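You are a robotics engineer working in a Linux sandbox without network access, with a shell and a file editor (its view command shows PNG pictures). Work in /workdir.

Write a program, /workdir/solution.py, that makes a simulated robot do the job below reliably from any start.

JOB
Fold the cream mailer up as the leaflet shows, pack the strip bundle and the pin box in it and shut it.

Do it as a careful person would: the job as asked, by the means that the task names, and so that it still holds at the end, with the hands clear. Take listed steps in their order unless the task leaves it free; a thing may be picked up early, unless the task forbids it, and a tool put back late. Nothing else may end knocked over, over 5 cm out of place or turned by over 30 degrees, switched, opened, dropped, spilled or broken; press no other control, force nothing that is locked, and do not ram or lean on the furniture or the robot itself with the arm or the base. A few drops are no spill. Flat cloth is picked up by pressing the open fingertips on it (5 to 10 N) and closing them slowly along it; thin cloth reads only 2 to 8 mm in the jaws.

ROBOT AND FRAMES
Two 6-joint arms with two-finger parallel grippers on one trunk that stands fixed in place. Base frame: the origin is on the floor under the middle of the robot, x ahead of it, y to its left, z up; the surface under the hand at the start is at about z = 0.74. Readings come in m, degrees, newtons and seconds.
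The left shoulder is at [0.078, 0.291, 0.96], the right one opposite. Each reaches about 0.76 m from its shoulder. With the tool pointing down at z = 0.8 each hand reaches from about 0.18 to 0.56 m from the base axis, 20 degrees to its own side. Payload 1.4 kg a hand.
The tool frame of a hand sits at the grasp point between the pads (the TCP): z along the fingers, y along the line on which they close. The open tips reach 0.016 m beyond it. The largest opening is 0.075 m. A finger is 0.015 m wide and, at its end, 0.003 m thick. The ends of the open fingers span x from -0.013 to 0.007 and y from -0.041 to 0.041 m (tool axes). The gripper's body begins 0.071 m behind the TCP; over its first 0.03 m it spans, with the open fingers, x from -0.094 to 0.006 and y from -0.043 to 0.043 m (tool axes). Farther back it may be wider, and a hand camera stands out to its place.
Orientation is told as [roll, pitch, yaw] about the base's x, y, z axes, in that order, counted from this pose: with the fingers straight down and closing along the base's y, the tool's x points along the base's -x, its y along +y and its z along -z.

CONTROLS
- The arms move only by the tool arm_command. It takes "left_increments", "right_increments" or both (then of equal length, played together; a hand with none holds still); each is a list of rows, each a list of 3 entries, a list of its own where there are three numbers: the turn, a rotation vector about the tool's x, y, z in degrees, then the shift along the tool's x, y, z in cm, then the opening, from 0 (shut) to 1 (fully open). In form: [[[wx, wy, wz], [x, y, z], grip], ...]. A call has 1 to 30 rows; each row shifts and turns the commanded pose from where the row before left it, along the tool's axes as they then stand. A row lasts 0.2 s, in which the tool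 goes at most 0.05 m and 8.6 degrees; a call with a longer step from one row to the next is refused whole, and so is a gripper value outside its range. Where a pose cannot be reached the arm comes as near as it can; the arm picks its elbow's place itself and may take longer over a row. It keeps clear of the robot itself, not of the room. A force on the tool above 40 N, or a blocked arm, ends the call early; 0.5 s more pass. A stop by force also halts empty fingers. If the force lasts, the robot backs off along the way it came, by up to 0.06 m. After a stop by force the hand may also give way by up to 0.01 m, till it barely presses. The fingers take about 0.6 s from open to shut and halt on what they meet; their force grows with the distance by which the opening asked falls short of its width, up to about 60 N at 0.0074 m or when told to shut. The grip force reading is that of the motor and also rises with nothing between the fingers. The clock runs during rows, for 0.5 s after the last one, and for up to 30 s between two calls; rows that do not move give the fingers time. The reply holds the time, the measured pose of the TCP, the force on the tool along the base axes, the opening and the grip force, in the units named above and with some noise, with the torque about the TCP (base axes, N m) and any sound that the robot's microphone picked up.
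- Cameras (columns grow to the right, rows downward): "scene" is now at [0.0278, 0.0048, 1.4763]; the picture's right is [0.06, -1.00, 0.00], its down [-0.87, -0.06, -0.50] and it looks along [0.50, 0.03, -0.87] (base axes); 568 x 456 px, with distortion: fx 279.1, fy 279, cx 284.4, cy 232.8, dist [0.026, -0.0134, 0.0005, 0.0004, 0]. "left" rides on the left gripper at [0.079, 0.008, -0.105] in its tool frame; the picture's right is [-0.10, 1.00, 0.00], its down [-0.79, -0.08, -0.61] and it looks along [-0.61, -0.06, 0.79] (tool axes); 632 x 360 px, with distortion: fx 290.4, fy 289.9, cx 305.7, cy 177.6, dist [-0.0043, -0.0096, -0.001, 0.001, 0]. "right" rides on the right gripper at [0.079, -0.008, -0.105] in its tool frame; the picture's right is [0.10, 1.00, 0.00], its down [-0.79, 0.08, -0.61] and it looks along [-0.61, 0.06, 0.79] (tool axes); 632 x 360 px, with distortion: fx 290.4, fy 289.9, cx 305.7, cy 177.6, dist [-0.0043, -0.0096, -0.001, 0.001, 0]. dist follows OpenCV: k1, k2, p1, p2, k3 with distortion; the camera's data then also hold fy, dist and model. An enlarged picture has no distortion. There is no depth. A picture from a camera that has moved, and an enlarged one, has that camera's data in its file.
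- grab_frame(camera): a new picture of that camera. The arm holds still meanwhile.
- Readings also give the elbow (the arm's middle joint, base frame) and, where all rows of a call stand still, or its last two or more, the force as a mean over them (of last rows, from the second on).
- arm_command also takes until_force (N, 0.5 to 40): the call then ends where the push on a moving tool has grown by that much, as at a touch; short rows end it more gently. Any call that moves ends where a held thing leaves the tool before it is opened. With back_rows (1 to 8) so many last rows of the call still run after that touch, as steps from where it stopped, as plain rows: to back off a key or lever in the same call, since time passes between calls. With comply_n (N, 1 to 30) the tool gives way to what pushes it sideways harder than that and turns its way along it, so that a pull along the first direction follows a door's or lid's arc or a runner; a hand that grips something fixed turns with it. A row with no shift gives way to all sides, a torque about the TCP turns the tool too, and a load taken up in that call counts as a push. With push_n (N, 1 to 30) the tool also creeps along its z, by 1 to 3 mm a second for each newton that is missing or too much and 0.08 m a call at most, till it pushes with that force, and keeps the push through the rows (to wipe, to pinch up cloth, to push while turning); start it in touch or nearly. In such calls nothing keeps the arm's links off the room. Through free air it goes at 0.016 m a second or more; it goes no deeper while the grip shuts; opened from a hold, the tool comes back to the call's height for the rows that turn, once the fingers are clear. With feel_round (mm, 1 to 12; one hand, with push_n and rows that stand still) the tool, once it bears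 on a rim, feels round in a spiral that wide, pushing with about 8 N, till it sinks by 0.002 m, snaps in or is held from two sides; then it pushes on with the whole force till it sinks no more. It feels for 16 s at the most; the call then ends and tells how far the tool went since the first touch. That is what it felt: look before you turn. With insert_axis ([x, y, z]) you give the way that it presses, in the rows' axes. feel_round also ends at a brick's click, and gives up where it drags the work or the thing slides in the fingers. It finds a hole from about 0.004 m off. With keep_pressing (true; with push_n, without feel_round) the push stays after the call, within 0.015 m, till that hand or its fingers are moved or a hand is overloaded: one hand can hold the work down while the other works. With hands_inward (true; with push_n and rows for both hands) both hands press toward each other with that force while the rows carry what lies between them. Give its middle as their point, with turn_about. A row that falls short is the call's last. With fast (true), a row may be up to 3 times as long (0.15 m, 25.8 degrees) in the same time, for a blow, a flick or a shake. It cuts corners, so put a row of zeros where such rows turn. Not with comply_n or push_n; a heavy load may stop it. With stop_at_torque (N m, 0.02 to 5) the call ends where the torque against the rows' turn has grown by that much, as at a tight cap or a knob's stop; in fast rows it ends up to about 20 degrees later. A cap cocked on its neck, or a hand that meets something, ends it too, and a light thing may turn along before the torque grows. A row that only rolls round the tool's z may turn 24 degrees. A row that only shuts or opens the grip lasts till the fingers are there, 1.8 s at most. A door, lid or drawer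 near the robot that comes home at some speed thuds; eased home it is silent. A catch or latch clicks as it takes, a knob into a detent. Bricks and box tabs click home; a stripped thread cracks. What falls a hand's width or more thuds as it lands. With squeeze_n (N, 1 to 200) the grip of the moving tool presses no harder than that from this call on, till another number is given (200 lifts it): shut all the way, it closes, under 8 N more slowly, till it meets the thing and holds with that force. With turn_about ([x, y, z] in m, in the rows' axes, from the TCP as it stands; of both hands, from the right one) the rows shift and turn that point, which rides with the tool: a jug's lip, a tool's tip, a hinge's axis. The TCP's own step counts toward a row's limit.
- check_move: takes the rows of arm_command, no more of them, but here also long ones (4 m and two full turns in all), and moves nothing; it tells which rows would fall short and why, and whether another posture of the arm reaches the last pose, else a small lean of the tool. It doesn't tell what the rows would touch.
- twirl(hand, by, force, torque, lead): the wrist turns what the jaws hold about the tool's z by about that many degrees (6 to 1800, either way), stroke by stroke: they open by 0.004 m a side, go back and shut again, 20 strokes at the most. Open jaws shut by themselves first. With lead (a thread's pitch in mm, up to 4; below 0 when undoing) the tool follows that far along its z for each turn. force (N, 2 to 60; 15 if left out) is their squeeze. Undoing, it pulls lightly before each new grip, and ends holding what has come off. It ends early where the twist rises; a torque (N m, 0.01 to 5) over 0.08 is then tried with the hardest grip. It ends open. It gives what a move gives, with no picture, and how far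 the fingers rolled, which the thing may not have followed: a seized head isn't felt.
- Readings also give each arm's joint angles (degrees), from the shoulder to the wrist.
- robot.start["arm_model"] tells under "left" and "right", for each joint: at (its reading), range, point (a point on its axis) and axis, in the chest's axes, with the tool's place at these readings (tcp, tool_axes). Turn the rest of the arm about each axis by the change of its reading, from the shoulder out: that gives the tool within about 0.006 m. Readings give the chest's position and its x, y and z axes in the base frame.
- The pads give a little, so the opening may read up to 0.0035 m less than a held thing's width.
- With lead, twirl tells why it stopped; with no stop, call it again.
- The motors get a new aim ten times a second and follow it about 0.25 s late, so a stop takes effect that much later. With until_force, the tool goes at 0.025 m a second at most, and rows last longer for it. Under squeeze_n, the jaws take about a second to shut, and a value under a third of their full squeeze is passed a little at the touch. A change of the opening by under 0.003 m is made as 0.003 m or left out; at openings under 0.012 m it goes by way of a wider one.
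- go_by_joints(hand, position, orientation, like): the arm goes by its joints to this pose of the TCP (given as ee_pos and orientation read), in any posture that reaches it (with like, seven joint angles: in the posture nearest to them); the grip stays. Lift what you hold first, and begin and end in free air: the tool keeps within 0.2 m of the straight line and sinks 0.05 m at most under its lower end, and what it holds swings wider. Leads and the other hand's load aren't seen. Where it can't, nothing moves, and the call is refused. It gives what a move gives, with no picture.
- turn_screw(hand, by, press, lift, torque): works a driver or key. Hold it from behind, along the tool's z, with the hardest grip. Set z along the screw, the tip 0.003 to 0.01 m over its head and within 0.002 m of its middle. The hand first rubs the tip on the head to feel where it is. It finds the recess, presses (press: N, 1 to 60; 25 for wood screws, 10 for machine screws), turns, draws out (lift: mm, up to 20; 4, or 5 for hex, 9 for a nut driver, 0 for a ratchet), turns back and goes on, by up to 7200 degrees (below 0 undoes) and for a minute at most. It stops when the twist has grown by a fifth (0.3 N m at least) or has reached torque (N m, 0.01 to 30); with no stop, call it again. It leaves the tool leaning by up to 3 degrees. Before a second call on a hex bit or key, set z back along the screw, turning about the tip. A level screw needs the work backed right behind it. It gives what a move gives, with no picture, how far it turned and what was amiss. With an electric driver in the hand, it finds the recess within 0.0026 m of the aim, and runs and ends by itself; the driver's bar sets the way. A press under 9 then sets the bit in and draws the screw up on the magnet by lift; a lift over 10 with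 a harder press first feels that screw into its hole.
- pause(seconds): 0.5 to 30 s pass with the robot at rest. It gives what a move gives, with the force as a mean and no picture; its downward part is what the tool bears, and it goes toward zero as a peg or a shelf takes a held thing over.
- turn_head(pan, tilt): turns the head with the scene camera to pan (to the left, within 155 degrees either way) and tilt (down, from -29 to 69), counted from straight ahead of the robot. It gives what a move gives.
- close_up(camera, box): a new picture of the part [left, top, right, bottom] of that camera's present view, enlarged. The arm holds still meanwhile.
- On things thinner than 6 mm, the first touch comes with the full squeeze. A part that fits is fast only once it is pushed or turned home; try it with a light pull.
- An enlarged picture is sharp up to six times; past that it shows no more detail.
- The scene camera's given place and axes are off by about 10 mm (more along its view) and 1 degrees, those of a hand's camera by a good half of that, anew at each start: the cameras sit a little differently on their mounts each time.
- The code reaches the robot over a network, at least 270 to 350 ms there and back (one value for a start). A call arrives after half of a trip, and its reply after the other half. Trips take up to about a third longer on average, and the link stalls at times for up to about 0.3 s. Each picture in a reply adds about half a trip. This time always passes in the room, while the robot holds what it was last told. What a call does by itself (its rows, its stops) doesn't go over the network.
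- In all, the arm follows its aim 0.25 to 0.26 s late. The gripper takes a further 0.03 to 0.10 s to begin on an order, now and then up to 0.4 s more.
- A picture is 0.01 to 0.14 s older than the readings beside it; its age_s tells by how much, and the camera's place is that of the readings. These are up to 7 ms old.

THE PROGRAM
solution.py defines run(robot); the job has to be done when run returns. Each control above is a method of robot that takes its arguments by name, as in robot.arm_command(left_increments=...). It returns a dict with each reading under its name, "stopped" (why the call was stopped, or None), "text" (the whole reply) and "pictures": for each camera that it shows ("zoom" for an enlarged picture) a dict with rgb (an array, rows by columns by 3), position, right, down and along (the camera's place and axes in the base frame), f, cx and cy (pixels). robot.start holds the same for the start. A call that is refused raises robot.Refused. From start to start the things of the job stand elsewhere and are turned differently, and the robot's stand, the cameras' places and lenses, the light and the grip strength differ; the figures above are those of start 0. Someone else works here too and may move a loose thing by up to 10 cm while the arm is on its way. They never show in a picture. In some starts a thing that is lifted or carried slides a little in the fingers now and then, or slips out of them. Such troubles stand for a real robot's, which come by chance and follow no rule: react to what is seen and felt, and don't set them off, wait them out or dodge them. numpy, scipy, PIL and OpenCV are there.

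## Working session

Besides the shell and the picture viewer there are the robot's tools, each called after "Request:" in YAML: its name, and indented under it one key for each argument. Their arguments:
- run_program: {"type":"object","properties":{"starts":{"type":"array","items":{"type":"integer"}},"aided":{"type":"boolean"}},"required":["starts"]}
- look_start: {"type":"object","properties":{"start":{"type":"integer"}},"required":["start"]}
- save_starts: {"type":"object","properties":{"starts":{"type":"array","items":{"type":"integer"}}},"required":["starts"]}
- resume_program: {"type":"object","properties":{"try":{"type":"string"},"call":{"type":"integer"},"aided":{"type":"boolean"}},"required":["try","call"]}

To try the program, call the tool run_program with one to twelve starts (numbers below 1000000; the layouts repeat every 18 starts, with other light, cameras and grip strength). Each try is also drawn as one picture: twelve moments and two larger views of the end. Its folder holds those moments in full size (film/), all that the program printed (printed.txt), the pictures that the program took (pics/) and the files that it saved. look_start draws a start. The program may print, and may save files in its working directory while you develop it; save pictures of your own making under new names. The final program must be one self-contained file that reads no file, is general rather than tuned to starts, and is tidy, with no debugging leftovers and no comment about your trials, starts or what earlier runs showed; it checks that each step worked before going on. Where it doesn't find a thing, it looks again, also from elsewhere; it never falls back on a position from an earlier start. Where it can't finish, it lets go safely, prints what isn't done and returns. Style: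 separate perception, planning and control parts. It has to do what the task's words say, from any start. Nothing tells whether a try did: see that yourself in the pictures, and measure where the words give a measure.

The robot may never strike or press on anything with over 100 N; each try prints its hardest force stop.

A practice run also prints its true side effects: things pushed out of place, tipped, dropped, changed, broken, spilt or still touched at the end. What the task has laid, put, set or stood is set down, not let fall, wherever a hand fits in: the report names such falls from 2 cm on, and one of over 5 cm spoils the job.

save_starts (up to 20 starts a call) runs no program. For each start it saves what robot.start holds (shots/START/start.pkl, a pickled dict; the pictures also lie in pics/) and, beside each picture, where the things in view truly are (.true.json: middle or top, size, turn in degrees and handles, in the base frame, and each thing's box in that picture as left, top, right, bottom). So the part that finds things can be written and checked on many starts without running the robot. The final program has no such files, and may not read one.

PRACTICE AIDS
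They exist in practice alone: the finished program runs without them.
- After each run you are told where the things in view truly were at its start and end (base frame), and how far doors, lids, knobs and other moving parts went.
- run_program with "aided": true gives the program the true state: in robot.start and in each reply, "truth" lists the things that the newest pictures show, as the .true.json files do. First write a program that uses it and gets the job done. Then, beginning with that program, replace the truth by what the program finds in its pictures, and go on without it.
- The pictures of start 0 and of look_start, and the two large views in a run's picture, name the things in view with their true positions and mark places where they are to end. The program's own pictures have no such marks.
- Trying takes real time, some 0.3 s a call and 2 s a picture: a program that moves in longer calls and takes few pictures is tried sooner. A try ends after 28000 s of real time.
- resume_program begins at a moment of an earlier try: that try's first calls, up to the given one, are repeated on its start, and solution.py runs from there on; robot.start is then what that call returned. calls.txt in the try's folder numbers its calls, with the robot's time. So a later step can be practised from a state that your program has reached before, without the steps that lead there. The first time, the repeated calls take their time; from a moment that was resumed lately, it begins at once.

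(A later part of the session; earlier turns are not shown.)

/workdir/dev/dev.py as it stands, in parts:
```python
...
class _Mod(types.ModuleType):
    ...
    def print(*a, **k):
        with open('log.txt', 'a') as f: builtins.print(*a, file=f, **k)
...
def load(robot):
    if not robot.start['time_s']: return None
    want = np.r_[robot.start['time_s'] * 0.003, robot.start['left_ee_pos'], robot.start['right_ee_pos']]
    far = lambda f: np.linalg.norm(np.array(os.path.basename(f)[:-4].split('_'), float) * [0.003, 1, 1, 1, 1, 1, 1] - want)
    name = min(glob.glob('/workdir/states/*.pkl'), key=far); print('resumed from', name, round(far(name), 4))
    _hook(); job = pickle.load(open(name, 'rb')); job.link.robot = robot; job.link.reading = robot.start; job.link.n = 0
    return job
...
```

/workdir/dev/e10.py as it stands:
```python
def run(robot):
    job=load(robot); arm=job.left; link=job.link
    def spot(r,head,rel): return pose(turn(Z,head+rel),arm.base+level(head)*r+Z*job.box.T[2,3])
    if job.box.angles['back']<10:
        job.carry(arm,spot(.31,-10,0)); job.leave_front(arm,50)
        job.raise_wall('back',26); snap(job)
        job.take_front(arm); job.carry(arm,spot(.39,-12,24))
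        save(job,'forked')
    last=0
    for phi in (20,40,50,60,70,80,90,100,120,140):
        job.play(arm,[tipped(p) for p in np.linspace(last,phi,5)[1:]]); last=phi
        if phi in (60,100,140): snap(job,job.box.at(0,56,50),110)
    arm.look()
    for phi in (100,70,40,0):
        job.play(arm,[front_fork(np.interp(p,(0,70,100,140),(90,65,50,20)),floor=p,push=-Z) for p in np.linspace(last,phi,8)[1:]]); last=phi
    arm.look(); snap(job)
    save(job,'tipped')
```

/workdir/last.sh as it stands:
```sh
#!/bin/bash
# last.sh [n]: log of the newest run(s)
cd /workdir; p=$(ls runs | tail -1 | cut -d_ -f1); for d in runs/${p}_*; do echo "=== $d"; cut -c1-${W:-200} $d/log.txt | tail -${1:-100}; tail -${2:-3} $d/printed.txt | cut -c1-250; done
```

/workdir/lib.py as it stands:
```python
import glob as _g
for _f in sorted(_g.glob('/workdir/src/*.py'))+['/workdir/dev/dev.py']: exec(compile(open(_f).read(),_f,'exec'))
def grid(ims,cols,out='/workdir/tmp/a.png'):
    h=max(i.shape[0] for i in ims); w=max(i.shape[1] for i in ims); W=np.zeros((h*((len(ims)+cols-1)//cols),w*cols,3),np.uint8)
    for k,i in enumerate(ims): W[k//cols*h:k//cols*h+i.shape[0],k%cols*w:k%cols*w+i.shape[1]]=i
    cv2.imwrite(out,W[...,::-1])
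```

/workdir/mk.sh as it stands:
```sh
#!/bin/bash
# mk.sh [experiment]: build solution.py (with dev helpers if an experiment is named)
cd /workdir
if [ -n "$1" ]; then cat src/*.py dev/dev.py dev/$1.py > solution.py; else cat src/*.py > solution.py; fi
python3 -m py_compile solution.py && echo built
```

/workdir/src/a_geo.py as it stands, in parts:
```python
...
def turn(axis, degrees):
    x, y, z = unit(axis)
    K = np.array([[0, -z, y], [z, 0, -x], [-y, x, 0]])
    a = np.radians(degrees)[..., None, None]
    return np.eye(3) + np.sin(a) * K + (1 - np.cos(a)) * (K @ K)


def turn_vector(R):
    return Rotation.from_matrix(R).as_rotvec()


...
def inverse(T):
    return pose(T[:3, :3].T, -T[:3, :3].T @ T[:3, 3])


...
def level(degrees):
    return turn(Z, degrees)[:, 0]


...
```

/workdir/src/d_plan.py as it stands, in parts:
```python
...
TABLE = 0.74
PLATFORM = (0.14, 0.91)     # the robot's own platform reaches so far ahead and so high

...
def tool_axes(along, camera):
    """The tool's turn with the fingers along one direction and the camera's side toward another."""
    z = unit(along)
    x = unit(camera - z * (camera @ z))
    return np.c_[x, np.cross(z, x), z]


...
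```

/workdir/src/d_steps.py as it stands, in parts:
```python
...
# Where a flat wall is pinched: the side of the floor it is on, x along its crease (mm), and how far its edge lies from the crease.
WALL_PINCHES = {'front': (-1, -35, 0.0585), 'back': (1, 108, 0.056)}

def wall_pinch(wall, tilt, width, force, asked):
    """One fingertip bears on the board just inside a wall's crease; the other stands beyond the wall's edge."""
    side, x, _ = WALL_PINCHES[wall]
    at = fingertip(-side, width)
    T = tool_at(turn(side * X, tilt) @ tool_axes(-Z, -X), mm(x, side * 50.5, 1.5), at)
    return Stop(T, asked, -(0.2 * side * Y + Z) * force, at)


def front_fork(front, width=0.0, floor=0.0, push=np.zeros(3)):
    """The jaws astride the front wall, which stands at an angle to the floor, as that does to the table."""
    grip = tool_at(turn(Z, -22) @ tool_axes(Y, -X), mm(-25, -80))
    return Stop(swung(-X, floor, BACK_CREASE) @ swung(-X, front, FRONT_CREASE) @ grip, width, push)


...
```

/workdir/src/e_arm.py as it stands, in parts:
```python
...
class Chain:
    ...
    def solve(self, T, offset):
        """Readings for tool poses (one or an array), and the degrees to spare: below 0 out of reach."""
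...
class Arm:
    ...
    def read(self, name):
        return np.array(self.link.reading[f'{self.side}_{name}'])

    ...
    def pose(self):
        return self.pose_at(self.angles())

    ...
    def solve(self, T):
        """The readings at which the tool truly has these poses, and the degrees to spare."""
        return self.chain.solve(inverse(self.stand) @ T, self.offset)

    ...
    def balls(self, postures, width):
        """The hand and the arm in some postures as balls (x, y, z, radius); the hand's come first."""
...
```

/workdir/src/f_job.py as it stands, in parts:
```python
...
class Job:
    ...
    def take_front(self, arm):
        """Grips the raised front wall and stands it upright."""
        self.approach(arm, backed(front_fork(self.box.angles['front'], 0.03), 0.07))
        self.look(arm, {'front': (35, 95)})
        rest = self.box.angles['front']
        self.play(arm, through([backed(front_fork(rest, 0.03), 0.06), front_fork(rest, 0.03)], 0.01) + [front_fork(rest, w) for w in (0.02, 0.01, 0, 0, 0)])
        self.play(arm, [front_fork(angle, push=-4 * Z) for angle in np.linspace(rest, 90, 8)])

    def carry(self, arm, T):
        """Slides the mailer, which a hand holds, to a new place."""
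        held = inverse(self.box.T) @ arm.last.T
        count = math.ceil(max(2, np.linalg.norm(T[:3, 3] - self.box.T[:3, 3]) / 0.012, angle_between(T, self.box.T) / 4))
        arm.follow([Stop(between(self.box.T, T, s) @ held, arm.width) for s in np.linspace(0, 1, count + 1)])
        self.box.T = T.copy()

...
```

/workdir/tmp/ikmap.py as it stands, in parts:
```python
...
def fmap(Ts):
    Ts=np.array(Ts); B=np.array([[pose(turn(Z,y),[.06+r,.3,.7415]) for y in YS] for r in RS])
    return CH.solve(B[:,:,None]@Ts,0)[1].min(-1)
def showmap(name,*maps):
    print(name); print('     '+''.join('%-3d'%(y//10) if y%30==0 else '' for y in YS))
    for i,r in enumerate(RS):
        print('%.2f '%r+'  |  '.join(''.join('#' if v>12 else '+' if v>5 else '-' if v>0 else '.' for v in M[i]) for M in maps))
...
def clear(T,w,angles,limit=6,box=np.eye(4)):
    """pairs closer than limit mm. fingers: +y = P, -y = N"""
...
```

View /workdir/start0/pics/000_scene.png

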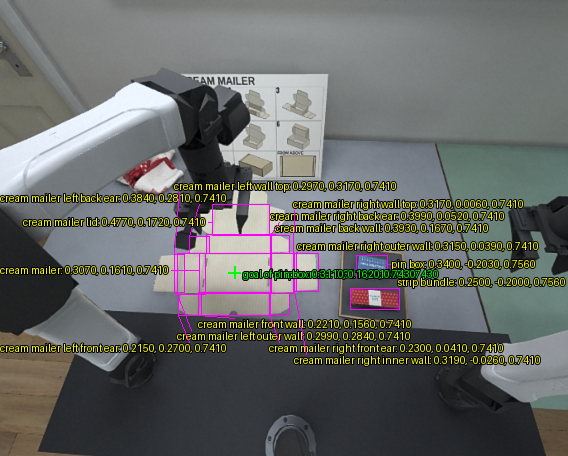

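```bash
cd /workdir && cat tmp/top.py; python3 - <<'E'
import json,glob
for s in range(18):
    t={x['name']:x for x in json.load(open(glob.glob(f'shots/{s}/pics/*scene*.true.json')[0]))['things']}
    print(s,[ (k[:5],t[k]['centre'][:2],t[k]['yaw']) for k in ('cream mailer','strip bundle','pin box') if k in t])
E
```

```text
exec(open('/workdir/dev/base.py').read())
import cv2,json
def proj(c,P):
    d=P-c['position']; z=d@c['along']; x=(d@c['right'])/z; y=(d@c['down'])/z
    r2=x*x+y*y; k=1+c['dist'][0]*r2+c['dist'][1]*r2*r2
    return np.stack([c['cx']+c['f']*x*k,c['cy']+c['fy']*y*k],-1)
ims=[]
for s in range(18):
    d=pickle.load(open(f'shots/{s}/start.pkl','rb')); c=d['pictures']['scene']
    m=0.003
    Y,X=np.meshgrid(np.arange(0.7,-0.4,-m),np.arange(0.95,0.0,-m))
    uv=proj(c,np.stack([X,Y,0*X+0.742],-1)).astype(np.float32)
    o=cv2.remap(c['rgb'],uv[...,0],uv[...,1],cv2.INTER_LINEAR)
    for y in (0.3,-0.3):
        cv2.circle(o,(int((0.7-y)/m),int((0.95-0.06)/m)),int(0.5/m),(0,255,0),1)
    for x in (0.2,0.4,0.6,0.8): o[int((0.95-x)/m),::4]=(255,0,0)
    for y in (-0.2,0,0.2,0.4): o[::4,int((0.7-y)/m)]=(255,0,0)
    cv2.putText(o,str(s),(5,20),0,0.7,(255,255,0),2)
    ims.append(o)
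ims+=[0*o]*2
cv2.imwrite('tmp/a.png',np.vstack([np.hstack(ims[i:i+5]) for i in range(0,20,5)])[...,::-1])
0 [('cream', [0.307, 0.161], -86.0), ('strip', [0.25, -0.2], 88.0), ('pin b', [0.34, -0.203], 81.0)]
1 [('cream', [0.453, 0.214], -110.0), ('strip', [0.465, -0.153], -76.0), ('pin b', [0.377, -0.175], -83.0)]
2 [('cream', [0.408, 0.201], 61.0), ('strip', [0.37, -0.144], 113.0), ('pin b', [0.453, -0.108], 106.0)]
3 [('cream', [0.464, 0.073], 5.0), ('strip', [0.38, -0.204], 105.0), ('pin b', [0.467, -0.181], 98.0)]
4 [('cream', [0.327, 0.281], -105.0), ('strip', [0.379, -0.071], -15.0), ('pin b', [0.356, -0.158], -22.0)]
5 [('cream', [0.453, 0.243], -5.0), ('strip', [0.362, -0.114], 153.0), ('pin b', [0.403, -0.034], 146.0)]
6 [('cream', [0.508, 0.181], 74.0), ('strip', [0.49, -0.152], -31.0), ('pin b', [0.444, -0.229], -38.0)]
7 [('cream', [0.429, 0.177], -87.0), ('strip', [0.494, -0.152], -78.0), ('pin b', [0.405, -0.17], -85.0)]
8 [('cream', [0.345, 0.287], -81.0), ('strip', [0.272, -0.118], 133.0), ('pin b', [0.337, -0.055], 126.0)]
9 [('cream', [0.446, 0.044], -14.0), ('strip', [0.518, -0.251], -41.0), ('pin b', [0.459, -0.319], -48.0)]
10 [('cream', [0.317, 0.181], -25.0), ('strip', [0.265, -0.171], 105.0), ('pin b', [0.352, -0.147], 98.0)]
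11 [('cream', [0.47, 0.144], -21.0), ('strip', [0.501, -0.158], -35.0), ('pin b', [0.449, -0.232], -42.0)]
12 [('cream', [0.396, 0.21], 9.0), ('strip', [0.318, -0.092], 101.0), ('pin b', [0.406, -0.074], 94.0)]
13 [('cream', [0.359, 0.182], -30.0), ('strip', [0.409, -0.133], -95.0), ('pin b', [0.319, -0.125], -102.0)]
14 [('cream', [0.474, 0.283], 10.0), ('strip', [0.447, -0.03], 90.0), ('pin b', [0.537, -0.03], 83.0)]
15 [('cream', [0.33, 0.17], -126.0), ('strip', [0.324, -0.154], -35.0), ('pin b', [0.273, -0.229], -42.0)]
16 [('cream', [0.365, 0.235], -33.0), ('strip', [0.405, -0.117], -153.0), ('pin b', [0.364, -0.037], -160.0)]
17 [('cream', [0.432, 0.253], 24.0), ('strip', [0.418, -0.074], -153.0), ('pin b', [0.376, 0.006], -160.0)]
```

```bash
cd /workdir && python3 tmp/top.py
```

```text
(no output)
```

View /workdir/tmp/a.png

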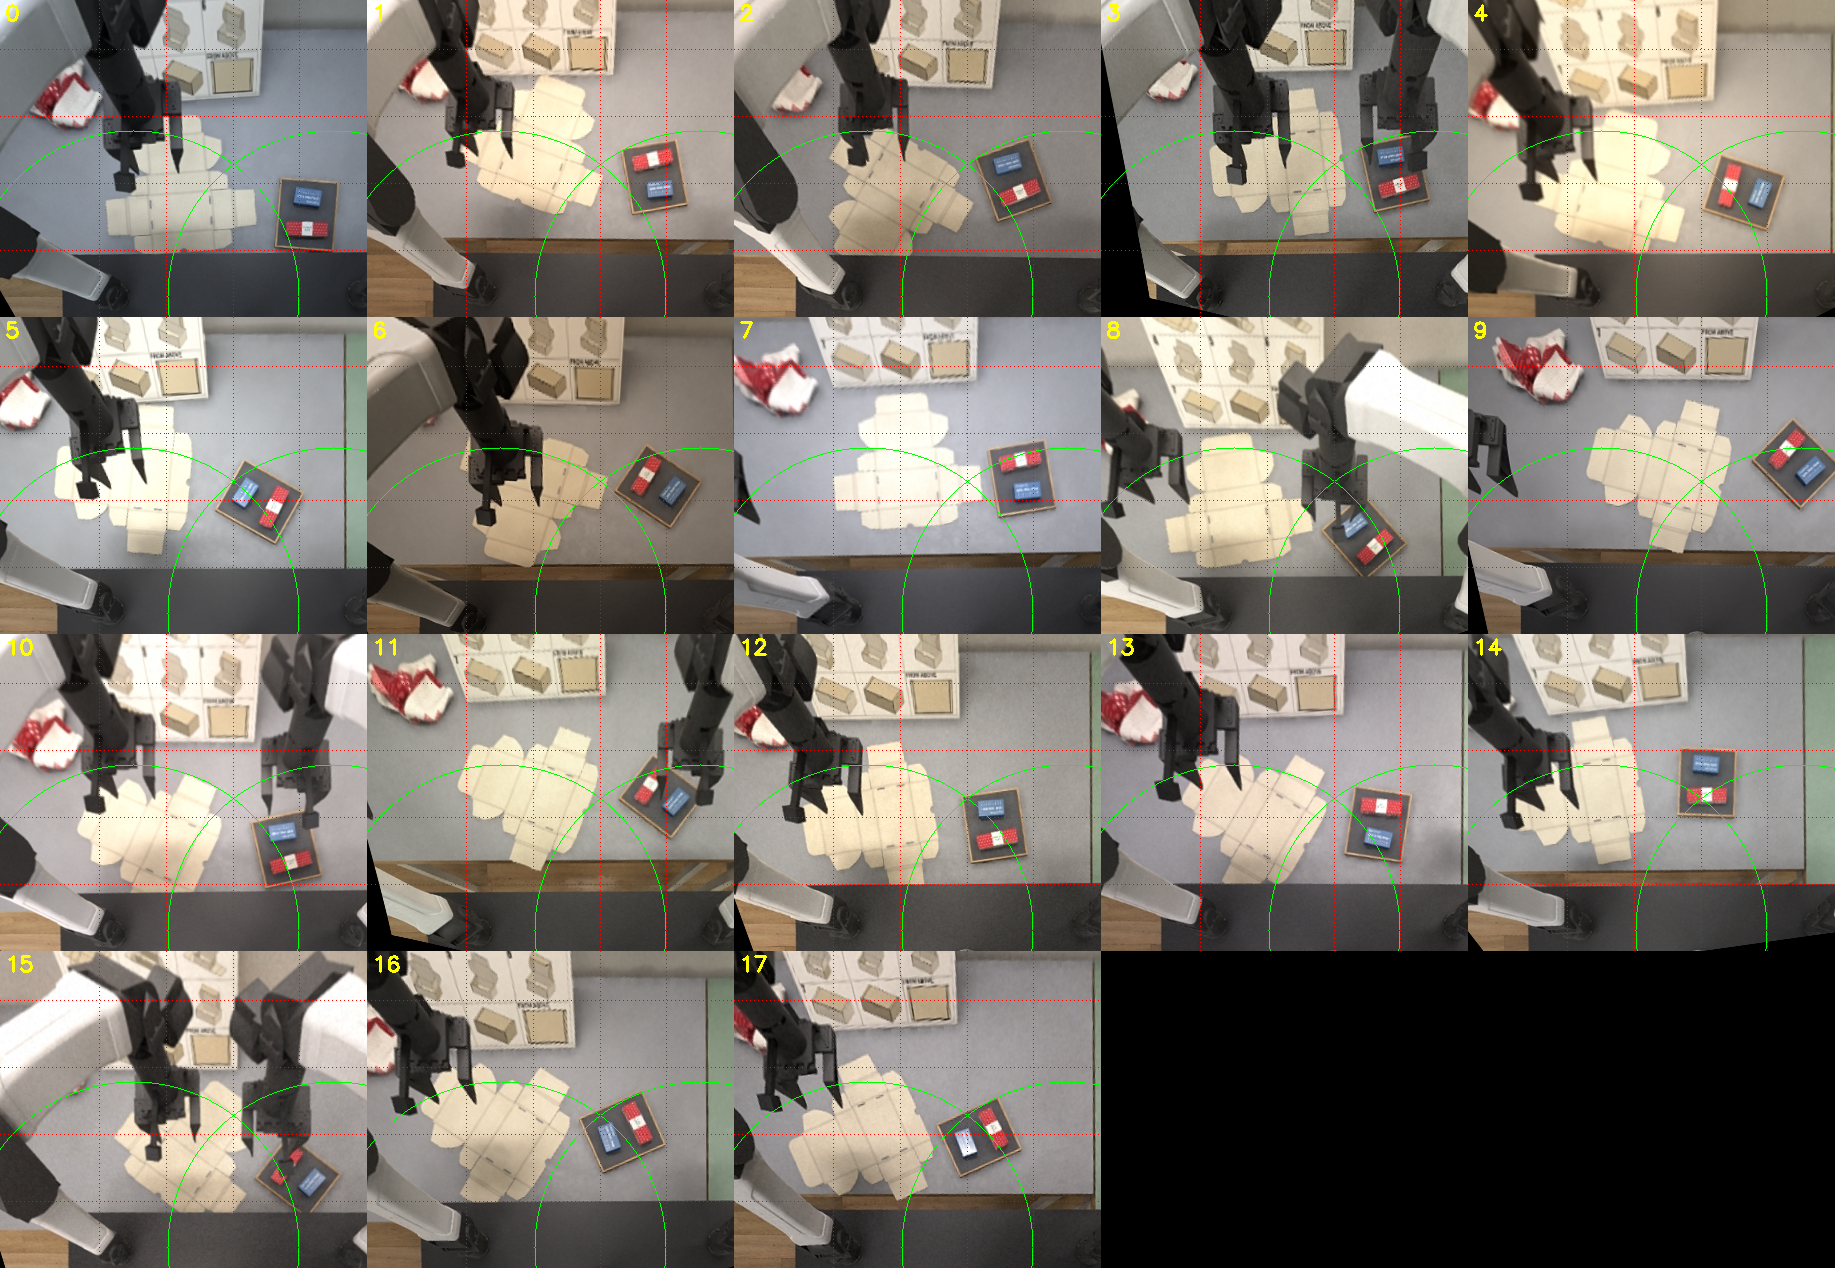

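```bash
cd /workdir && W=330 ./last.sh 8; cat > tmp/m5.py <<'E'
exec(open('/workdir/tmp/ikmap.py').read())
job=pickle.load(open(sorted(glob.glob('/workdir/states/*.pkl'),key=os.path.getmtime)[-1],'rb')); arm=job.left
def spot(r,head,rel): return pose(turn(Z,head+rel),arm.base+level(head)*r+Z*.7415)
for B in (job.box.T,spot(.31,-10,0)):
  for a in (90,74,66,58,50):
    T=B@front_fork(a).T; q,s=arm.solve(T); b=arm.balls(q,0)[0]
    k=np.argsort(b[:-8,0]-b[:-8,3])[:2]
    print(a,q.round(0),round(s),[ (int(i),b[i].round(3).tolist()) for i in k])
E
python3 tmp/m5.py; grep -n "body" runs/*/log.txt | cut -c1-260 | head
```

```text
=== runs/029_start12
resumed from /workdir/states/94.7_0.3714_0.1431_0.7851_0.2928_-0.4096_0.9530.pkl 0.0002
   # 2 left hand out of reach, approached as far as the arm can: row 7 (row 7: the arm would meet the robot's body; short by 0.005 m and 5.0 degrees)
  File "solution.py", line 694, in drive
    raise Trouble(f'the arm was stopped: {stopped or "out of reach"}')
<run_path>.Trouble: the arm was stopped: out of reach
90 [ 27.  29. 116.  13. 103.  38.] 59 [(49, [0.299, 0.118, 0.855, 0.023]), (55, [0.35, 0.159, 1.05, 0.045])]
74 [ 34.  39. 101.  30. 116.  42.] 58 [(49, [0.305, 0.087, 0.851, 0.023]), (50, [0.333, 0.086, 0.87, 0.014])]
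66 [ 37.  45.  92.  40. 122.  45.] 48 [(49, [0.307, 0.072, 0.846, 0.023]), (50, [0.336, 0.069, 0.864, 0.014])]
58 [ 39.  52.  82.  50. 127.  48.] 38 [(49, [0.31, 0.059, 0.838, 0.023]), (50, [0.339, 0.053, 0.855, 0.014])]
50 [ 41.  61.  70.  62. 132.  52.] 26 [(49, [0.312, 0.046, 0.829, 0.023]), (50, [0.341, 0.038, 0.844, 0.014])]
90 [ 24.  10. 146.  -1.  95.  16.] 29 [(49, [0.205, 0.217, 0.855, 0.023]), (55, [0.255, 0.22, 1.053, 0.045])]
74 [ 36.  16. 139.   6. 113.  23.] 36 [(49, [0.2, 0.186, 0.85, 0.023]), (50, [0.226, 0.176, 0.869, 0.014])]
66 [ 41.  21. 135.  11. 121.  27.] 40 [(49, [0.197, 0.172, 0.845, 0.023]), (50, [0.223, 0.159, 0.863, 0.014])]
58 [ 46.  27. 129.  18. 128.  31.] 46 [(49, [0.195, 0.158, 0.837, 0.023]), (50, [0.22, 0.143, 0.854, 0.014])]
50 [ 49.  34. 123.  25. 134.  36.] 44 [(49, [0.192, 0.145, 0.828, 0.023]), (50, [0.217, 0.128, 0.843, 0.014])]
runs/029_start12/log.txt:2:   # 2 left hand out of reach, approached as far as the arm can: row 7 (row 7: the arm would meet the robot's body; short by 0.005 m and 5.0 degrees)
```

```bash
cd /workdir && cat > dev/e12.py <<'E'
def run(robot):
    job=Job(robot); arm=job.left
    def row(A,B):
        D=inverse(A)@B; return [np.degrees(turn_vector(D[:3,:3])).tolist(),(100*D[:3,3]).tolist(),0.5]
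    for cam in (-X,Y):
      for z in (.70,.76,.82,.9):
        out=[]
        for y in (0.05,.1,.15,.2,.3,.45,.55):
            R=tool_axes(-Z,cam); A=pose(R,[.36,y,z]); B=pose(R,[.1,y,z])
            r=robot.check_move(left_increments=[row(arm.aim,A),row(A,B)])
            m=re.search(r'row 2: (.*?); short by ([\d.]+)',r['text'])
            out.append(f"{y}:{.1+float(m.group(2)):.3f}{m.group(1)[-6:]}" if m else r['text'][:150])
        print(cam,z,out)
    print(r['text'])
E
./mk.sh e12
```

```text
built
```

Request:
run_program:
  starts: [12]
  aided: true

```text
start 12: the program ran to its end; ended at 19 s after 56 calls; force stops 0; side effects: none; picture: runs/030_start12/film.png
truly, at the start (base frame, m): cream mailer middle [0.396, 0.21, 0.741], turned 9.0 degrees; strip bundle middle [0.318, -0.092, 0.756], turned 101.0 degrees; cream mailer inside top [0.396, 0.214, 0.743], turned 9.0 degrees; pin box middle [0.406, -0.074, 0.756], turned 94.0 degrees; cream mailer left back ear middle [0.27, 0.276, 0.741], turned to 0.0 degrees (shut 90.0, open 0.0); cream mailer left outer wall middle [0.275, 0.191, 0.741], turned to -0.0 degrees (shut 90.0, open 0.0); cream mailer back wall middle [0.383, 0.295, 0.741], turned to -0.0 degrees (shut 90.0, open 0.0); cream mailer left wall top middle [0.242, 0.186, 0.741], turned to 0.0 degrees (shut 90.0, open 0.0); cream mailer left lid wing middle [0.267, 0.363, 0.741], turned to 0.0 degrees (shut 90.0, open 0.0); cream mailer left inner wall middle [0.21, 0.181, 0.741], turned to 0.0 degrees (shut 90.0, open 0.0); cream mailer lid middle [0.37, 0.378, 0.741], turned to -0.0 degrees (shut 90.0, open 0.0); cream mailer left front ear middle [0.296, 0.108, 0.741], turned to -0.0 degrees (shut 90.0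, open 0.0); cream mailer front wall middle [0.41, 0.125, 0.741], turned to 0.0 degrees (shut 90.0, open 0.0); cream mailer right back ear middle [0.496, 0.311, 0.741], turned to 0.0 degrees (shut 90.0, open 0.0); cream mailer tuck flap middle [0.357, 0.458, 0.741], turned to -0.0 degrees (shut 90.0, open 0.0); cream mailer right lid wing middle [0.472, 0.395, 0.741], turned to 0.0 degrees (shut 90.0, open 0.0)
truly, at the end (base frame, m): cream mailer middle [0.396, 0.21, 0.741], turned 9.0 degrees; strip bundle middle [0.318, -0.092, 0.756], turned 101.0 degrees; cream mailer inside top [0.396, 0.214, 0.743], turned 9.0 degrees; pin box middle [0.406, -0.074, 0.756], turned 94.0 degrees; cream mailer left back ear middle [0.27, 0.276, 0.741], turned to 0.0 degrees (shut 90.0, open 0.0); cream mailer left outer wall middle [0.275, 0.191, 0.741], turned to -0.0 degrees (shut 90.0, open 0.0); cream mailer back wall middle [0.383, 0.295, 0.741], turned to -0.0 degrees (shut 90.0, open 0.0); cream mailer left wall top middle [0.242, 0.186, 0.741], turned to 0.0 degrees (shut 90.0, open 0.0); cream mailer left lid wing middle [0.267, 0.363, 0.741], turned to 0.0 degrees (shut 90.0, open 0.0); cream mailer left inner wall middle [0.21, 0.181, 0.741], turned to 0.0 degrees (shut 90.0, open 0.0); cream mailer lid middle [0.37, 0.378, 0.741], turned to -0.0 degrees (shut 90.0, open 0.0); cream mailer left front ear middle [0.296, 0.108, 0.741], turned to -0.0 degrees (shut 90.0, open 0.0); cream mailer front wall middle [0.41, 0.125, 0.741], turned to 0.0 degrees (shut 90.0, open 0.0); cream mailer right back ear middle [0.496, 0.311, 0.741], turned to 0.0 degrees (shut 90.0, open 0.0); cream mailer tuck flap middle [0.357, 0.458, 0.741], turned to -0.0 degrees (shut 90.0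, open 0.0); cream mailer right lid wing middle [0.472, 0.395, 0.741], turned to 0.0 degrees (shut 90.0, open 0.0)
truly, parts that move: cream mailer left back ear turns from 90 (shut) to 0 (open) degrees: 0 at the start, 0 to 0 on the way, 0 at the end; cream mailer left outer wall turns from 90 (shut) to 0 (open) degrees: -0 at the start, -0 to -0 on the way, -0 at the end; cream mailer back wall turns from 90 (shut) to 0 (open) degrees: -0 at the start, -0 to -0 on the way, -0 at the end; cream mailer left wall top turns from 90 (shut) to 0 (open) degrees: 0 at the start, 0 to 0 on the way, 0 at the end; cream mailer left lid wing turns from 90 (shut) to 0 (open) degrees: 0 at the start, 0 to 0 on the way, 0 at the end; cream mailer left inner wall turns from 90 (shut) to 0 (open) degrees: 0 at the start, 0 to 0 on the way, 0 at the end; cream mailer lid turns from 90 (shut) to 0 (open) degrees: -0 at the start, -0 to -0 on the way, -0 at the end; cream mailer left front ear turns from 90 (shut) to 0 (open) degrees: -0 at the start, -0 to -0 on the way, -0 at the end
```

```bash
cd /workdir && W=600 ./last.sh 20
```

```text
=== runs/030_start12
[-1. -0. -0.] 0.7 ['0.05:0.266s body', '0.1:0.266s body', '0.15:0.267s body', '0.2:0.267s body', '0.3:0.267s body', '0.45:0.142s body', 'every row is in reach']
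[-1. -0. -0.] 0.76 ['0.05:0.172s body', '0.1:0.172s body', '0.15:0.172s body', '0.2:0.193s body', '0.3:0.207s body', '0.45:0.172s body', 'every row is in reach']
[-1. -0. -0.] 0.82 ['0.05:0.172s body', '0.1:0.172s body', '0.15:0.172s body', '0.2:0.172s body', '0.3:0.228s body', '0.45:0.172s body', 'every row is in reach']
[-1. -0. -0.] 0.9 ['every row is in reach', 'every row is in reach', 'every row is in reach', '0.2:0.123s body', '0.3:0.214s body', 'every row is in reach', 'every row is in reach']
[0. 1. 0.] 0.7 ['0.05:0.194s body', '0.1:0.194s body', '0.15:0.194s body', '0.2:0.194s body', '0.3:0.194s body', '0.45:0.257ulder)', 'left hand would fall short: row 1, 2 (row 1: joint 6 at its end (1 is at the shoulder); short by 0.02 m and 5.0 degrees; no clear posture reaches the ']
[0. 1. 0.] 0.76 ['0.05:0.228s body', '0.1:0.228s body', '0.15:0.228s body', '0.2:0.228s body', '0.3:0.228s body', '0.45:0.257ulder)', 'left hand would fall short: row 1, 2 (row 1: joint 6 at its end (1 is at the shoulder); short by 0.018 m and 5.0 degrees; no clear posture reaches the']
[0. 1. 0.] 0.82 ['0.05:0.220s body', '0.1:0.220s body', '0.15:0.220s body', '0.2:0.220s body', '0.3:0.221s body', '0.45:0.257ulder)', 'left hand would fall short: row 1, 2 (row 1: joint 6 at its end (1 is at the shoulder); short by 0.017 m and 5.0 degrees; no clear posture reaches the']
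[0. 1. 0.] 0.9 ['every row is in reach', 'every row is in reach', 'every row is in reach', '0.2:0.126s body', '0.3:0.191s body', '0.45:0.257ulder)', 'left hand would fall short: row 1, 2 (row 1: joint 6 at its end (1 is at the shoulder); short by 0.015 m and 5.0 degrees; no clear posture reaches the']
left hand would fall short: row 1, 2 (row 1: joint 6 at its end (1 is at the shoulder); short by 0.015 m and 5.0 degrees; no clear posture reaches the last pose from here)
```

```bash
cd /workdir && cat > tmp/m6.py <<'E'
exec(open('/workdir/tmp/ikmap.py').read())
for x in (108,-108,-112,-116):
  WALL_PINCHES['back']=(1,x,.056)
  for rest,start in ((0,-3),(8,-3),(15,5),(29,19),(29,-3)):
    span=.061; wide=span+.0055; width=span*math.cos(math.radians(rest-start))
    print(x,rest,start,'open:',clear(wall_pinch('back',start,wide,0,0).T,wide,{'back':rest},3),'| shut:',clear(wall_pinch('back',start+30,width,0,0).T,width,{'back':rest+30},3))
E
python3 tmp/m6.py
```

```text
108 0 -3 open: P1:table=-1 P1:wing+=2 N1:table=3 N1:outer+=0 | shut: P1:ear_b+=1 N1:table=2 N1:outer+=-0
108 8 -3 open: P1:table=-1 P1:wing+=1 N1:table=3 N1:outer+=0 | shut: P1:ear_b+=1 N1:table=2 N1:outer+=-0
108 15 5 open: P1:wing+=1 N1:table=3 N1:outer+=-0 | shut: P1:ear_b+=2 N1:table=2 N1:outer+=-0
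108 29 19 open: P1:wing+=1 N1:table=2 N1:outer+=-0 | shut: P1:ear_b+=3 N1:table=2 N1:outer+=-0
108 29 -3 open: P1:table=-1 P2:wing+=-6 P3:wing+=2 N1:table=3 N1:outer+=0 | shut: P1:ear_b+=1 P2:ear_b+=2 P2:wing+=-0 N1:table=2 N1:outer+=-0
-108 0 -3 open: P1:table=-1 P1:wing-=1 N1:table=3 N1:outer-=0 | shut: P1:ear_b-=1 N1:table=2 N1:outer-=-0
-108 8 -3 open: P1:table=-1 P1:wing-=-2 N1:table=3 N1:outer-=0 | shut: P1:back=3 P1:ear_b-=1 P1:wing-=2 N1:table=2 N1:outer-=-0
-108 15 5 open: P1:wing-=-2 N1:table=3 N1:outer-=-0 | shut: P1:ear_b-=1 P1:wing-=2 N1:table=2 N1:outer-=-0
-108 29 19 open: P1:wing-=-2 N1:table=2 N1:outer-=-0 | shut: P1:ear_b-=2 P1:wing-=1 N1:table=2 N1:floor=2 N1:outer-=-0
-108 29 -3 open: P1:table=-1 P2:lid=-6 P2:wing-=-6 P3:lid=3 P3:wing-=2 N1:table=3 N1:outer-=0 | shut: P1:back=-1 P1:lid=-1 P1:ear_b-=-0 P1:wing-=0 P2:back=-0 P2:lid=-3 P2:ear_b-=2 P2:wing-=-4 N1:table=2 N1:outer-=-0
-112 0 -3 open: P1:table=-1 P1:wing-=2 N1:table=3 N1:outer-=0 | shut: P1:ear_b-=2 N1:table=2 N1:outer-=-0
-112 8 -3 open: P1:table=-1 P1:wing-=-2 N1:table=3 N1:outer-=0 | shut: P1:ear_b-=1 P1:wing-=2 N1:table=2 N1:outer-=-0
-112 15 5 open: P1:wing-=-1 N1:table=3 N1:outer-=-0 | shut: P1:ear_b-=2 P1:wing-=3 N1:table=2 N1:outer-=-0
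-112 29 19 open: P1:wing-=-1 N1:table=2 N1:outer-=-0 | shut: P1:ear_b-=3 P1:wing-=2 N1:table=2 N1:outer-=-0
-112 29 -3 open: P1:table=-1 P2:lid=-6 P2:wing-=-6 P3:lid=3 P3:wing-=2 N1:table=3 N1:outer-=0 | shut: P1:back=-1 P1:lid=0 P1:ear_b-=-0 P1:wing-=0 P2:back=-0 P2:lid=-3 P2:ear_b-=2 P2:wing-=-4 N1:table=2 N1:outer-=-0
-116 0 -3 open: P1:table=-1 N1:table=3 N1:outer-=0 | shut: P1:ear_b-=2 N1:table=2 N1:outer-=-0
-116 8 -3 open: P1:table=-1 P1:wing-=-1 N1:table=3 N1:outer-=0 | shut: P1:ear_b-=1 N1:table=2 N1:outer-=-0
-116 15 5 open: P1:wing-=-0 N1:table=3 N1:outer-=-0 | shut: P1:ear_b-=2 N1:table=2 N1:outer-=-0
-116 29 19 open: P1:wing-=0 N1:table=2 N1:outer-=-0 | shut: N1:table=2 N1:outer-=-0
-116 29 -3 open: P1:table=-1 P2:lid=-6 P2:wing-=-6 P3:lid=3 P3:wing-=2 N1:table=3 N1:outer-=0 | shut: P1:back=-1 P1:ear_b-=-0 P1:wing-=1 P2:back=-0 P2:lid=-1 P2:ear_b-=2 P2:wing-=-4 N1:table=2 N1:outer-=-0
```

```bash
cd /workdir && sed -i 's/^PLATFORM = (0.14, 0.91) /PLATFORM = (0.17, 0.86) /' src/d_plan.py && sed -i "s/'back': (1, 108, 0.056)/'back': (1, -109, 0.056)/" src/d_steps.py && python3 - <<'E'
s=open('/workdir/dev/e10.py').read()
s=s.replace("job.carry(arm,spot(.31,-10,0))","job.carry(arm,spot(.39,-12,15))").replace("job.take_front(arm); job.carry(arm,spot(.39,-12,24))","job.take_front(arm); job.carry(arm,spot(.39,-12,24))")
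open('/workdir/dev/e10.py','w').write(s)
E
cat > tmp/m7.py <<'E'
exec(open('/workdir/tmp/ikmap.py').read())
showmap('near ear | front pinch',fmap([wall_pinch('back',t,.06,0,0).T for t in (-3,20,40,58)]),fmap([wall_pinch('front',t,.06,0,0).T for t in (-3,20,40,58)]))
E
python3 tmp/m7.py; ./mk.sh e10
```

```text
near ear | front pinch
     -18-15-12-9 -6 -3 0  3  6  9  12 15 
0.20 ................-++++-....-.........  |  ........---+++########+-............
0.23 ........-......-+###+++--++-........  |  ........++++###########+-...........
0.26 ........+.....-+#######+++--........  |  .......-----++##########+-....-.....
0.29 ........++-..++########+--..........  |  ............--+##########+---+-.....
0.32 .......-+#+++#########+-............  |  ..............-+###########+++-.....
0.35 .......-+############+-.............  |  ...............-#############+-.....
0.38 .......-+############-..............  |  ................+############+-.....
0.41 .......-+###########+...............  |  .................############+-.....
0.44 ..........-#########-...............  |  .................+#####+-....--.....
0.47 ............-#######................  |  ..................###-..............
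0.50 ..............+####+................  |  ....................................
0.53 ................###.................  |  ....................................
0.56 .................++.................  |  ....................................
built
```

Request:
resume_program:
  try: "028_start12"
  call: 41
  aided: true

```text
start 12: the program ran to its end; ended at 213 s after 56 calls; force stops 0; side effects: kit box front is still touched; picture: runs/031_start12/film.png
truly, at the start (base frame, m): cream mailer middle [0.396, 0.21, 0.741], turned 9.0 degrees; strip bundle middle [0.318, -0.092, 0.756], turned 101.0 degrees; cream mailer inside top [0.396, 0.214, 0.743], turned 9.0 degrees; pin box middle [0.406, -0.074, 0.756], turned 94.0 degrees; cream mailer left back ear middle [0.27, 0.276, 0.741], turned to 0.0 degrees (shut 90.0, open 0.0); cream mailer left outer wall middle [0.275, 0.191, 0.741], turned to -0.0 degrees (shut 90.0, open 0.0); cream mailer back wall middle [0.383, 0.295, 0.741], turned to -0.0 degrees (shut 90.0, open 0.0); cream mailer left wall top middle [0.242, 0.186, 0.741], turned to 0.0 degrees (shut 90.0, open 0.0); cream mailer left lid wing middle [0.267, 0.363, 0.741], turned to 0.0 degrees (shut 90.0, open 0.0); cream mailer left inner wall middle [0.21, 0.181, 0.741], turned to 0.0 degrees (shut 90.0, open 0.0); cream mailer lid middle [0.37, 0.378, 0.741], turned to -0.0 degrees (shut 90.0, open 0.0); cream mailer left front ear middle [0.296, 0.108, 0.741], turned to -0.0 degrees (shut 90.0, open 0.0); cream mailer front wall middle [0.41, 0.125, 0.741], turned to 0.0 degrees (shut 90.0, open 0.0); cream mailer right back ear middle [0.496, 0.311, 0.741], turned to 0.0 degrees (shut 90.0, open 0.0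); cream mailer tuck flap middle [0.357, 0.458, 0.741], turned to -0.0 degrees (shut 90.0, open 0.0); cream mailer right lid wing middle [0.472, 0.395, 0.741], turned to 0.0 degrees (shut 90.0, open 0.0)
truly, at the end (base frame, m): cream mailer middle [0.44, 0.224, 0.742], turned 12.0 degrees; strip bundle middle [0.318, -0.092, 0.756], turned 101.0 degrees; cream mailer inside top [0.439, 0.228, 0.744], turned 12.0 degrees; pin box middle [0.406, -0.074, 0.756], turned 94.0 degrees; cream mailer front wall middle [0.452, 0.168, 0.772], turned to 88.1 degrees (shut 90.0, open 0.0); cream mailer left front ear middle [0.34, 0.144, 0.771], turned to 0.0 degrees (shut 90.0, open 0.0); cream mailer left outer wall middle [0.32, 0.198, 0.743], turned to 0.4 degrees (shut 90.0, open 0.0); cream mailer left wall top middle [0.288, 0.191, 0.743], turned to 0.4 degrees (shut 90.0, open 0.0); cream mailer back wall middle [0.423, 0.305, 0.756], turned to 29.5 degrees (shut 90.0, open 0.0); cream mailer right front ear middle [0.564, 0.192, 0.77], turned to -0.0 degrees (shut 90.0, open 0.0); cream mailer left back ear middle [0.311, 0.279, 0.756], turned to 0.7 degrees (shut 90.0, open 0.0); cream mailer right outer wall middle [0.56, 0.25, 0.742], turned to 0.9 degrees (shut 90.0, open 0.0); cream mailer left inner wall middle [0.256, 0.185, 0.744], turned to -0.0 degrees (shut 90.0, open 0.0); cream mailer right wall top middle [0.592, 0.257, 0.743], turned to -0.1 degrees (shut 90.0, open 0.0); cream mailer right back ear middle [0.535, 0.327, 0.755], turned to 0.8 degrees (shut 90.0, open 0.0); cream mailer lid middle [0.408, 0.376, 0.798], turned to 0.4 degrees (shut 90.0, open 0.0)
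truly, parts that move: cream mailer left back ear turns from 90 (shut) to 0 (open) degrees: 0 at the start, 0 to 12.2 on the way, 0.7 at the end; cream mailer left outer wall turns from 90 (shut) to 0 (open) degrees: -0 at the start, -0 to 0.9 on the way, 0.4 at the end; cream mailer back wall turns from 90 (shut) to 0 (open) degrees: -0 at the start, -0 to 66.8 on the way, 29.5 at the end; cream mailer left wall top turns from 90 (shut) to 0 (open) degrees: 0 at the start, 0 to 0.4 on the way, 0.4 at the end; cream mailer left lid wing turns from 90 (shut) to 0 (open) degrees: 0 at the start, -0.5 to 0.1 on the way, -0.5 at the end; cream mailer left inner wall turns from 90 (shut) to 0 (open) degrees: 0 at the start, 0 to 0 on the way, -0 at the end; cream mailer lid turns from 90 (shut) to 0 (open) degrees: -0 at the start, -0.7 to 2.6 on the way, 0.4 at the end; cream mailer left front ear turns from 90 (shut) to 0 (open) degrees: -0 at the start, -0 to -0 on the way, 0 at the end
```

```bash
cd /workdir && W=200 ./last.sh 60
```

```text
=== runs/031_start12
resumed from /workdir/states/94.7_0.3714_0.1431_0.7851_0.2928_-0.4096_0.9530.pkl 0.0002
  2 l944       miss [-0.4 -0.4 -0.7] [ 0.2  0.3 -0.1] F [-1.7  2.1 -1.8] w 0.0301 g 0.0 front=50 | [0.443, 0.22, 0.742] 3.0 t0
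    look l [(157, 158)] [-0.03  1.41  1.42 -1.01] back=0(-0)
  5 l919       miss [-1.1  0.9 -1.1] [ 0.8  0.3 -0.2] F [-1.  -1.6 20.3] w 0.0658 g 0.1 front=50 | [0.443, 0.22, 0.741] 3.0 t0
  6 l920       miss [-1.2  1.9 -1.1] [0.8 0.2 0. ] F [-0.4  4.  20.4] w 0.0592 g 11.0 front=50 | [0.443, 0.222, 0.742] 3.0 t0
  7 l921       miss [-0.3  0.4 -5.5] [-0.3 -0.7  0.1] F [-2.3  7.6 21.7] w 0.0493 g 0.1 front=50 back=5 | [0.444, 0.22, 0.742] 3.0 t0
  8 l925       miss [0.6 1.2 0.9] [ 0.6 -0.1 -0. ] F [ 0.2  0.  -2.4] w 0.0665 g 0.2 front=50 back=5 | [0.444, 0.219, 0.746] 3.0 t5
    look l [(103, 133)] [ 0.05 -1.29  0.55  0.83] back=0(5)
 11 l919       miss [-0.4  0.  -2.1] [ 0.9 -0.  -0. ] F [ 0.1 -0.4 20.5] w 0.0665 g 0.1 front=50 back=5 | [0.444, 0.219, 0.742] 3.0 t0
 12 l920       miss [-1.   1.  -2.1] [0.7 0.1 0.2] F [-0.6  3.7 20.4] w 0.0577 g 12.3 front=50 back=6 | [0.443, 0.221, 0.742] 3.0 t0
 13 l921       miss [-0.6  0.7 -5.9] [-0.4 -0.9  1.2] F [-4.5  8.8 20.1] w 0.0514 g 9.0 front=50 back=62 ear_b-=12 | [0.443, 0.22, 0.742] 2.0 t0
 14 l925       miss [1.3 0.9 0.5] [ 0.4  0.  -0. ] F [ 0.   0.4 -2.6] w 0.0668 g 0.0 front=50 back=20 | [0.444, 0.219, 0.742] 3.0 t0
    look l [(124, 132)] [-0.03  0.29  0.63 -0.62] back=20(20)
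 17 l919       miss [-0.8 -3.1 -2.4] [-0.3  0.1 -0.2] F [-0.9  3.3 20. ] w 0.0661 g 0.1 front=50 back=18 | [0.444, 0.219, 0.742] 3.0 t0
 18 l920       miss [-1.1 -3.2 -2.6] [-0.8  0.   0.4] F [-3.5  5.7 18.9] w 0.0581 g 10.1 front=50 back=19 ear_b-=1 outer-=1 | [0.444, 0.219, 0.743] 3.0 t1
 19 l921       miss [-0.1 -1.7 -5.4] [-0.9 -1.   1.1] F [-2.9  6.7 20.1] w 0.0514 g 10.1 front=50 back=65 | [0.444, 0.218, 0.742] 3.0 t0
 20 l925       miss [0.8 0.5 0.2] [ 0.6  0.  -0.3] F [ 0.5  0.4 -2.2] w 0.0658 g 0.1 front=50 back=24 ear_b-=1 | [0.444, 0.217, 0.741] 3.0 t0
    look l [(118, 124)] [ 0.13 -0.28 -2.02 -0.71] back=24(24)
 23 l919       miss [-0.8 -3.8 -2.4] [-0.8  0.   0.1] F [-1.4  4.7 22.9] w 0.0648 g 0.1 front=50 back=23 ear_b-=1 | [0.444, 0.217, 0.742] 3.0 t0
 24 l920       miss [-0.8 -3.4 -2.5] [-1.2  0.3  0.5] F [-2.8  5.3 21.3] w 0.057 g 9.1 front=50 back=24 ear_b-=2 | [0.444, 0.217, 0.742] 3.0 t1
 25 l921       miss [ 0.1 -1.7 -4.5] [-0.7 -1.3  1.2] F [-3.7  7.6 21.4] w 0.0511 g 13.2 front=50 back=67 | [0.444, 0.216, 0.742] 3.0 t0
 26 l925       miss [ 0.4  0.5 -0.9] [ 0.5 -0.2 -0.1] F [ 1.9  0.1 -3.7] w 0.0665 g 0.0 front=50 back=26 | [0.445, 0.216, 0.741] 3.0 t0
    look l [(116, 123)] [ 0.06  0.69 -1.52  0.49] back=26(26)
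    look l [(120, 136)] [-0.4   1.21 -2.79  0.55] front=48(50)
 32 l933       miss [ 0.3  1.4 -1.7] [ 0.7  0.1 -0.4] F [ 0.6 -1.9  1.7] w 0.0021 g 50.4 front=48 back=26 | [0.445, 0.216, 0.741] 3.0 t0
 33 l934       miss [ 0.9 -0.8 -3. ] [ 0.5 -0.4 -0.4] F [ 3.6 -3.2  1.3] w 0.0021 g 50.9 front=90 back=26 | [0.445, 0.216, 0.742] 2.0 t0
== checkpoint forked: call 35
 36 l1041      miss [1.8 1.1 0.3] [ 0.6 -0.4 -0.3] F [ 4.3 -2.8  0. ] w 0.0021 g 50.6 front=82 back=27 | [0.443, 0.225, 0.762] 12.0 t21
 37 l1041      miss [-0.6  2.  -4.1] [ 1.3 -0.1 -0.5] F [-0.5 -0.3  3.9] w 0.0021 g 50.6 front=90 back=38 | [0.438, 0.237, 0.777] 11.0 t38
 38 l1041      miss [-1.1  0.8 -6.3] [ 1.5 -0.  -0.2] F [-2.5 -2.2  5.6] w 0.0021 g 51.3 front=98 back=45 | [0.436, 0.245, 0.782] 11.0 t46
 39 l1041      miss [-0.8  1.1 -9.1] [1.8 0.4 0.1] F [-0.4  0.   4.3] w 0.0021 g 51.3 front=102 back=50 lid=1 | [0.434, 0.257, 0.787] 12.0 t51
 41 l1041      miss [ -0.8   5.7 -13.2] [3.1 0.5 0.8] F [ 1.  -0.5 -2.2] w 0.0021 g 50.6 front=98 back=50 lid=2 | [0.43, 0.277, 0.789] 12.0 t53
 42 l1041      miss [ -1.5  10.8 -18.5] [4.8 0.8 1.1] F [ 1.  -0.8 -2.4] w 0.0021 g 50.9 front=95 back=50 lid=2 | [0.425, 0.301, 0.788] 13.0 t52
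 43 l1041      miss [ -2.1  12.3 -21.4] [5.7 1.2 0.8] F [-2.1 -2.8  1.2] w 0.0021 g 51.0 front=95 back=50 lid=2 | [0.421, 0.321, 0.788] 12.0 t52
 44 l1041      miss [ -2.9  10.9 -20.9] [ 5.6  1.2 -0.1] F [-0.5 -3.5  0.1] w 0.0021 g 50.9 front=96 back=50 lid=1 | [0.417, 0.339, 0.786] 11.0 t51
 46 l1041      miss [ -3.    2.7 -14.5] [ 3.5  0.8 -0.9] F [ 0.  -4.1  4.2] w 0.0021 g 50.8 front=105 back=47 | [0.409, 0.37, 0.784] 11.0 t47
 47 l1041      miss [-2.9 -2.4 -8.3] [ 1.4  0.4 -1.4] F [-0.3 -4.5  3.7] w 0.0021 g 51.8 front=125 back=34 | [0.402, 0.402, 0.774] 10.0 t34
 50 l1045      miss [ 0.5  2.  -5. ] [ 1.3  0.1 -0.3] F [ 2.5  4.1 -1.6] w 0.0021 g 51.3 front=100 back=42 lid=3 | [0.419, 0.333, 0.805] 11.0 t50
 51 l1045      miss [-1.7  2.  -5. ] [0.9 0.5 0.3] F [ 3.5  2.3 -0.9] w 0.0021 g 51.4 front=86 back=42 lid=3 | [0.427, 0.277, 0.8] 12.0 t48
 52 l1045      miss [-3.1  2.3 -5.5] [0.9 0.6 0.3] F [-1.3  1.7  1.1] w 0.0021 g 50.9 front=78 back=36 lid=1 ear_b+=1 | [0.435, 0.238, 0.777] 12.0 t36
 53 l1045      miss [-1.3  2.8 -1.5] [ 1.1 -0.1  0.3] F [-5.5  4.2  1.4] w 0.0021 g 50.5 front=88 back=30 ear_b+=1 outer+=1 | [0.44, 0.224, 0.742] 12.0 t0
== checkpoint tipped: call 56
```

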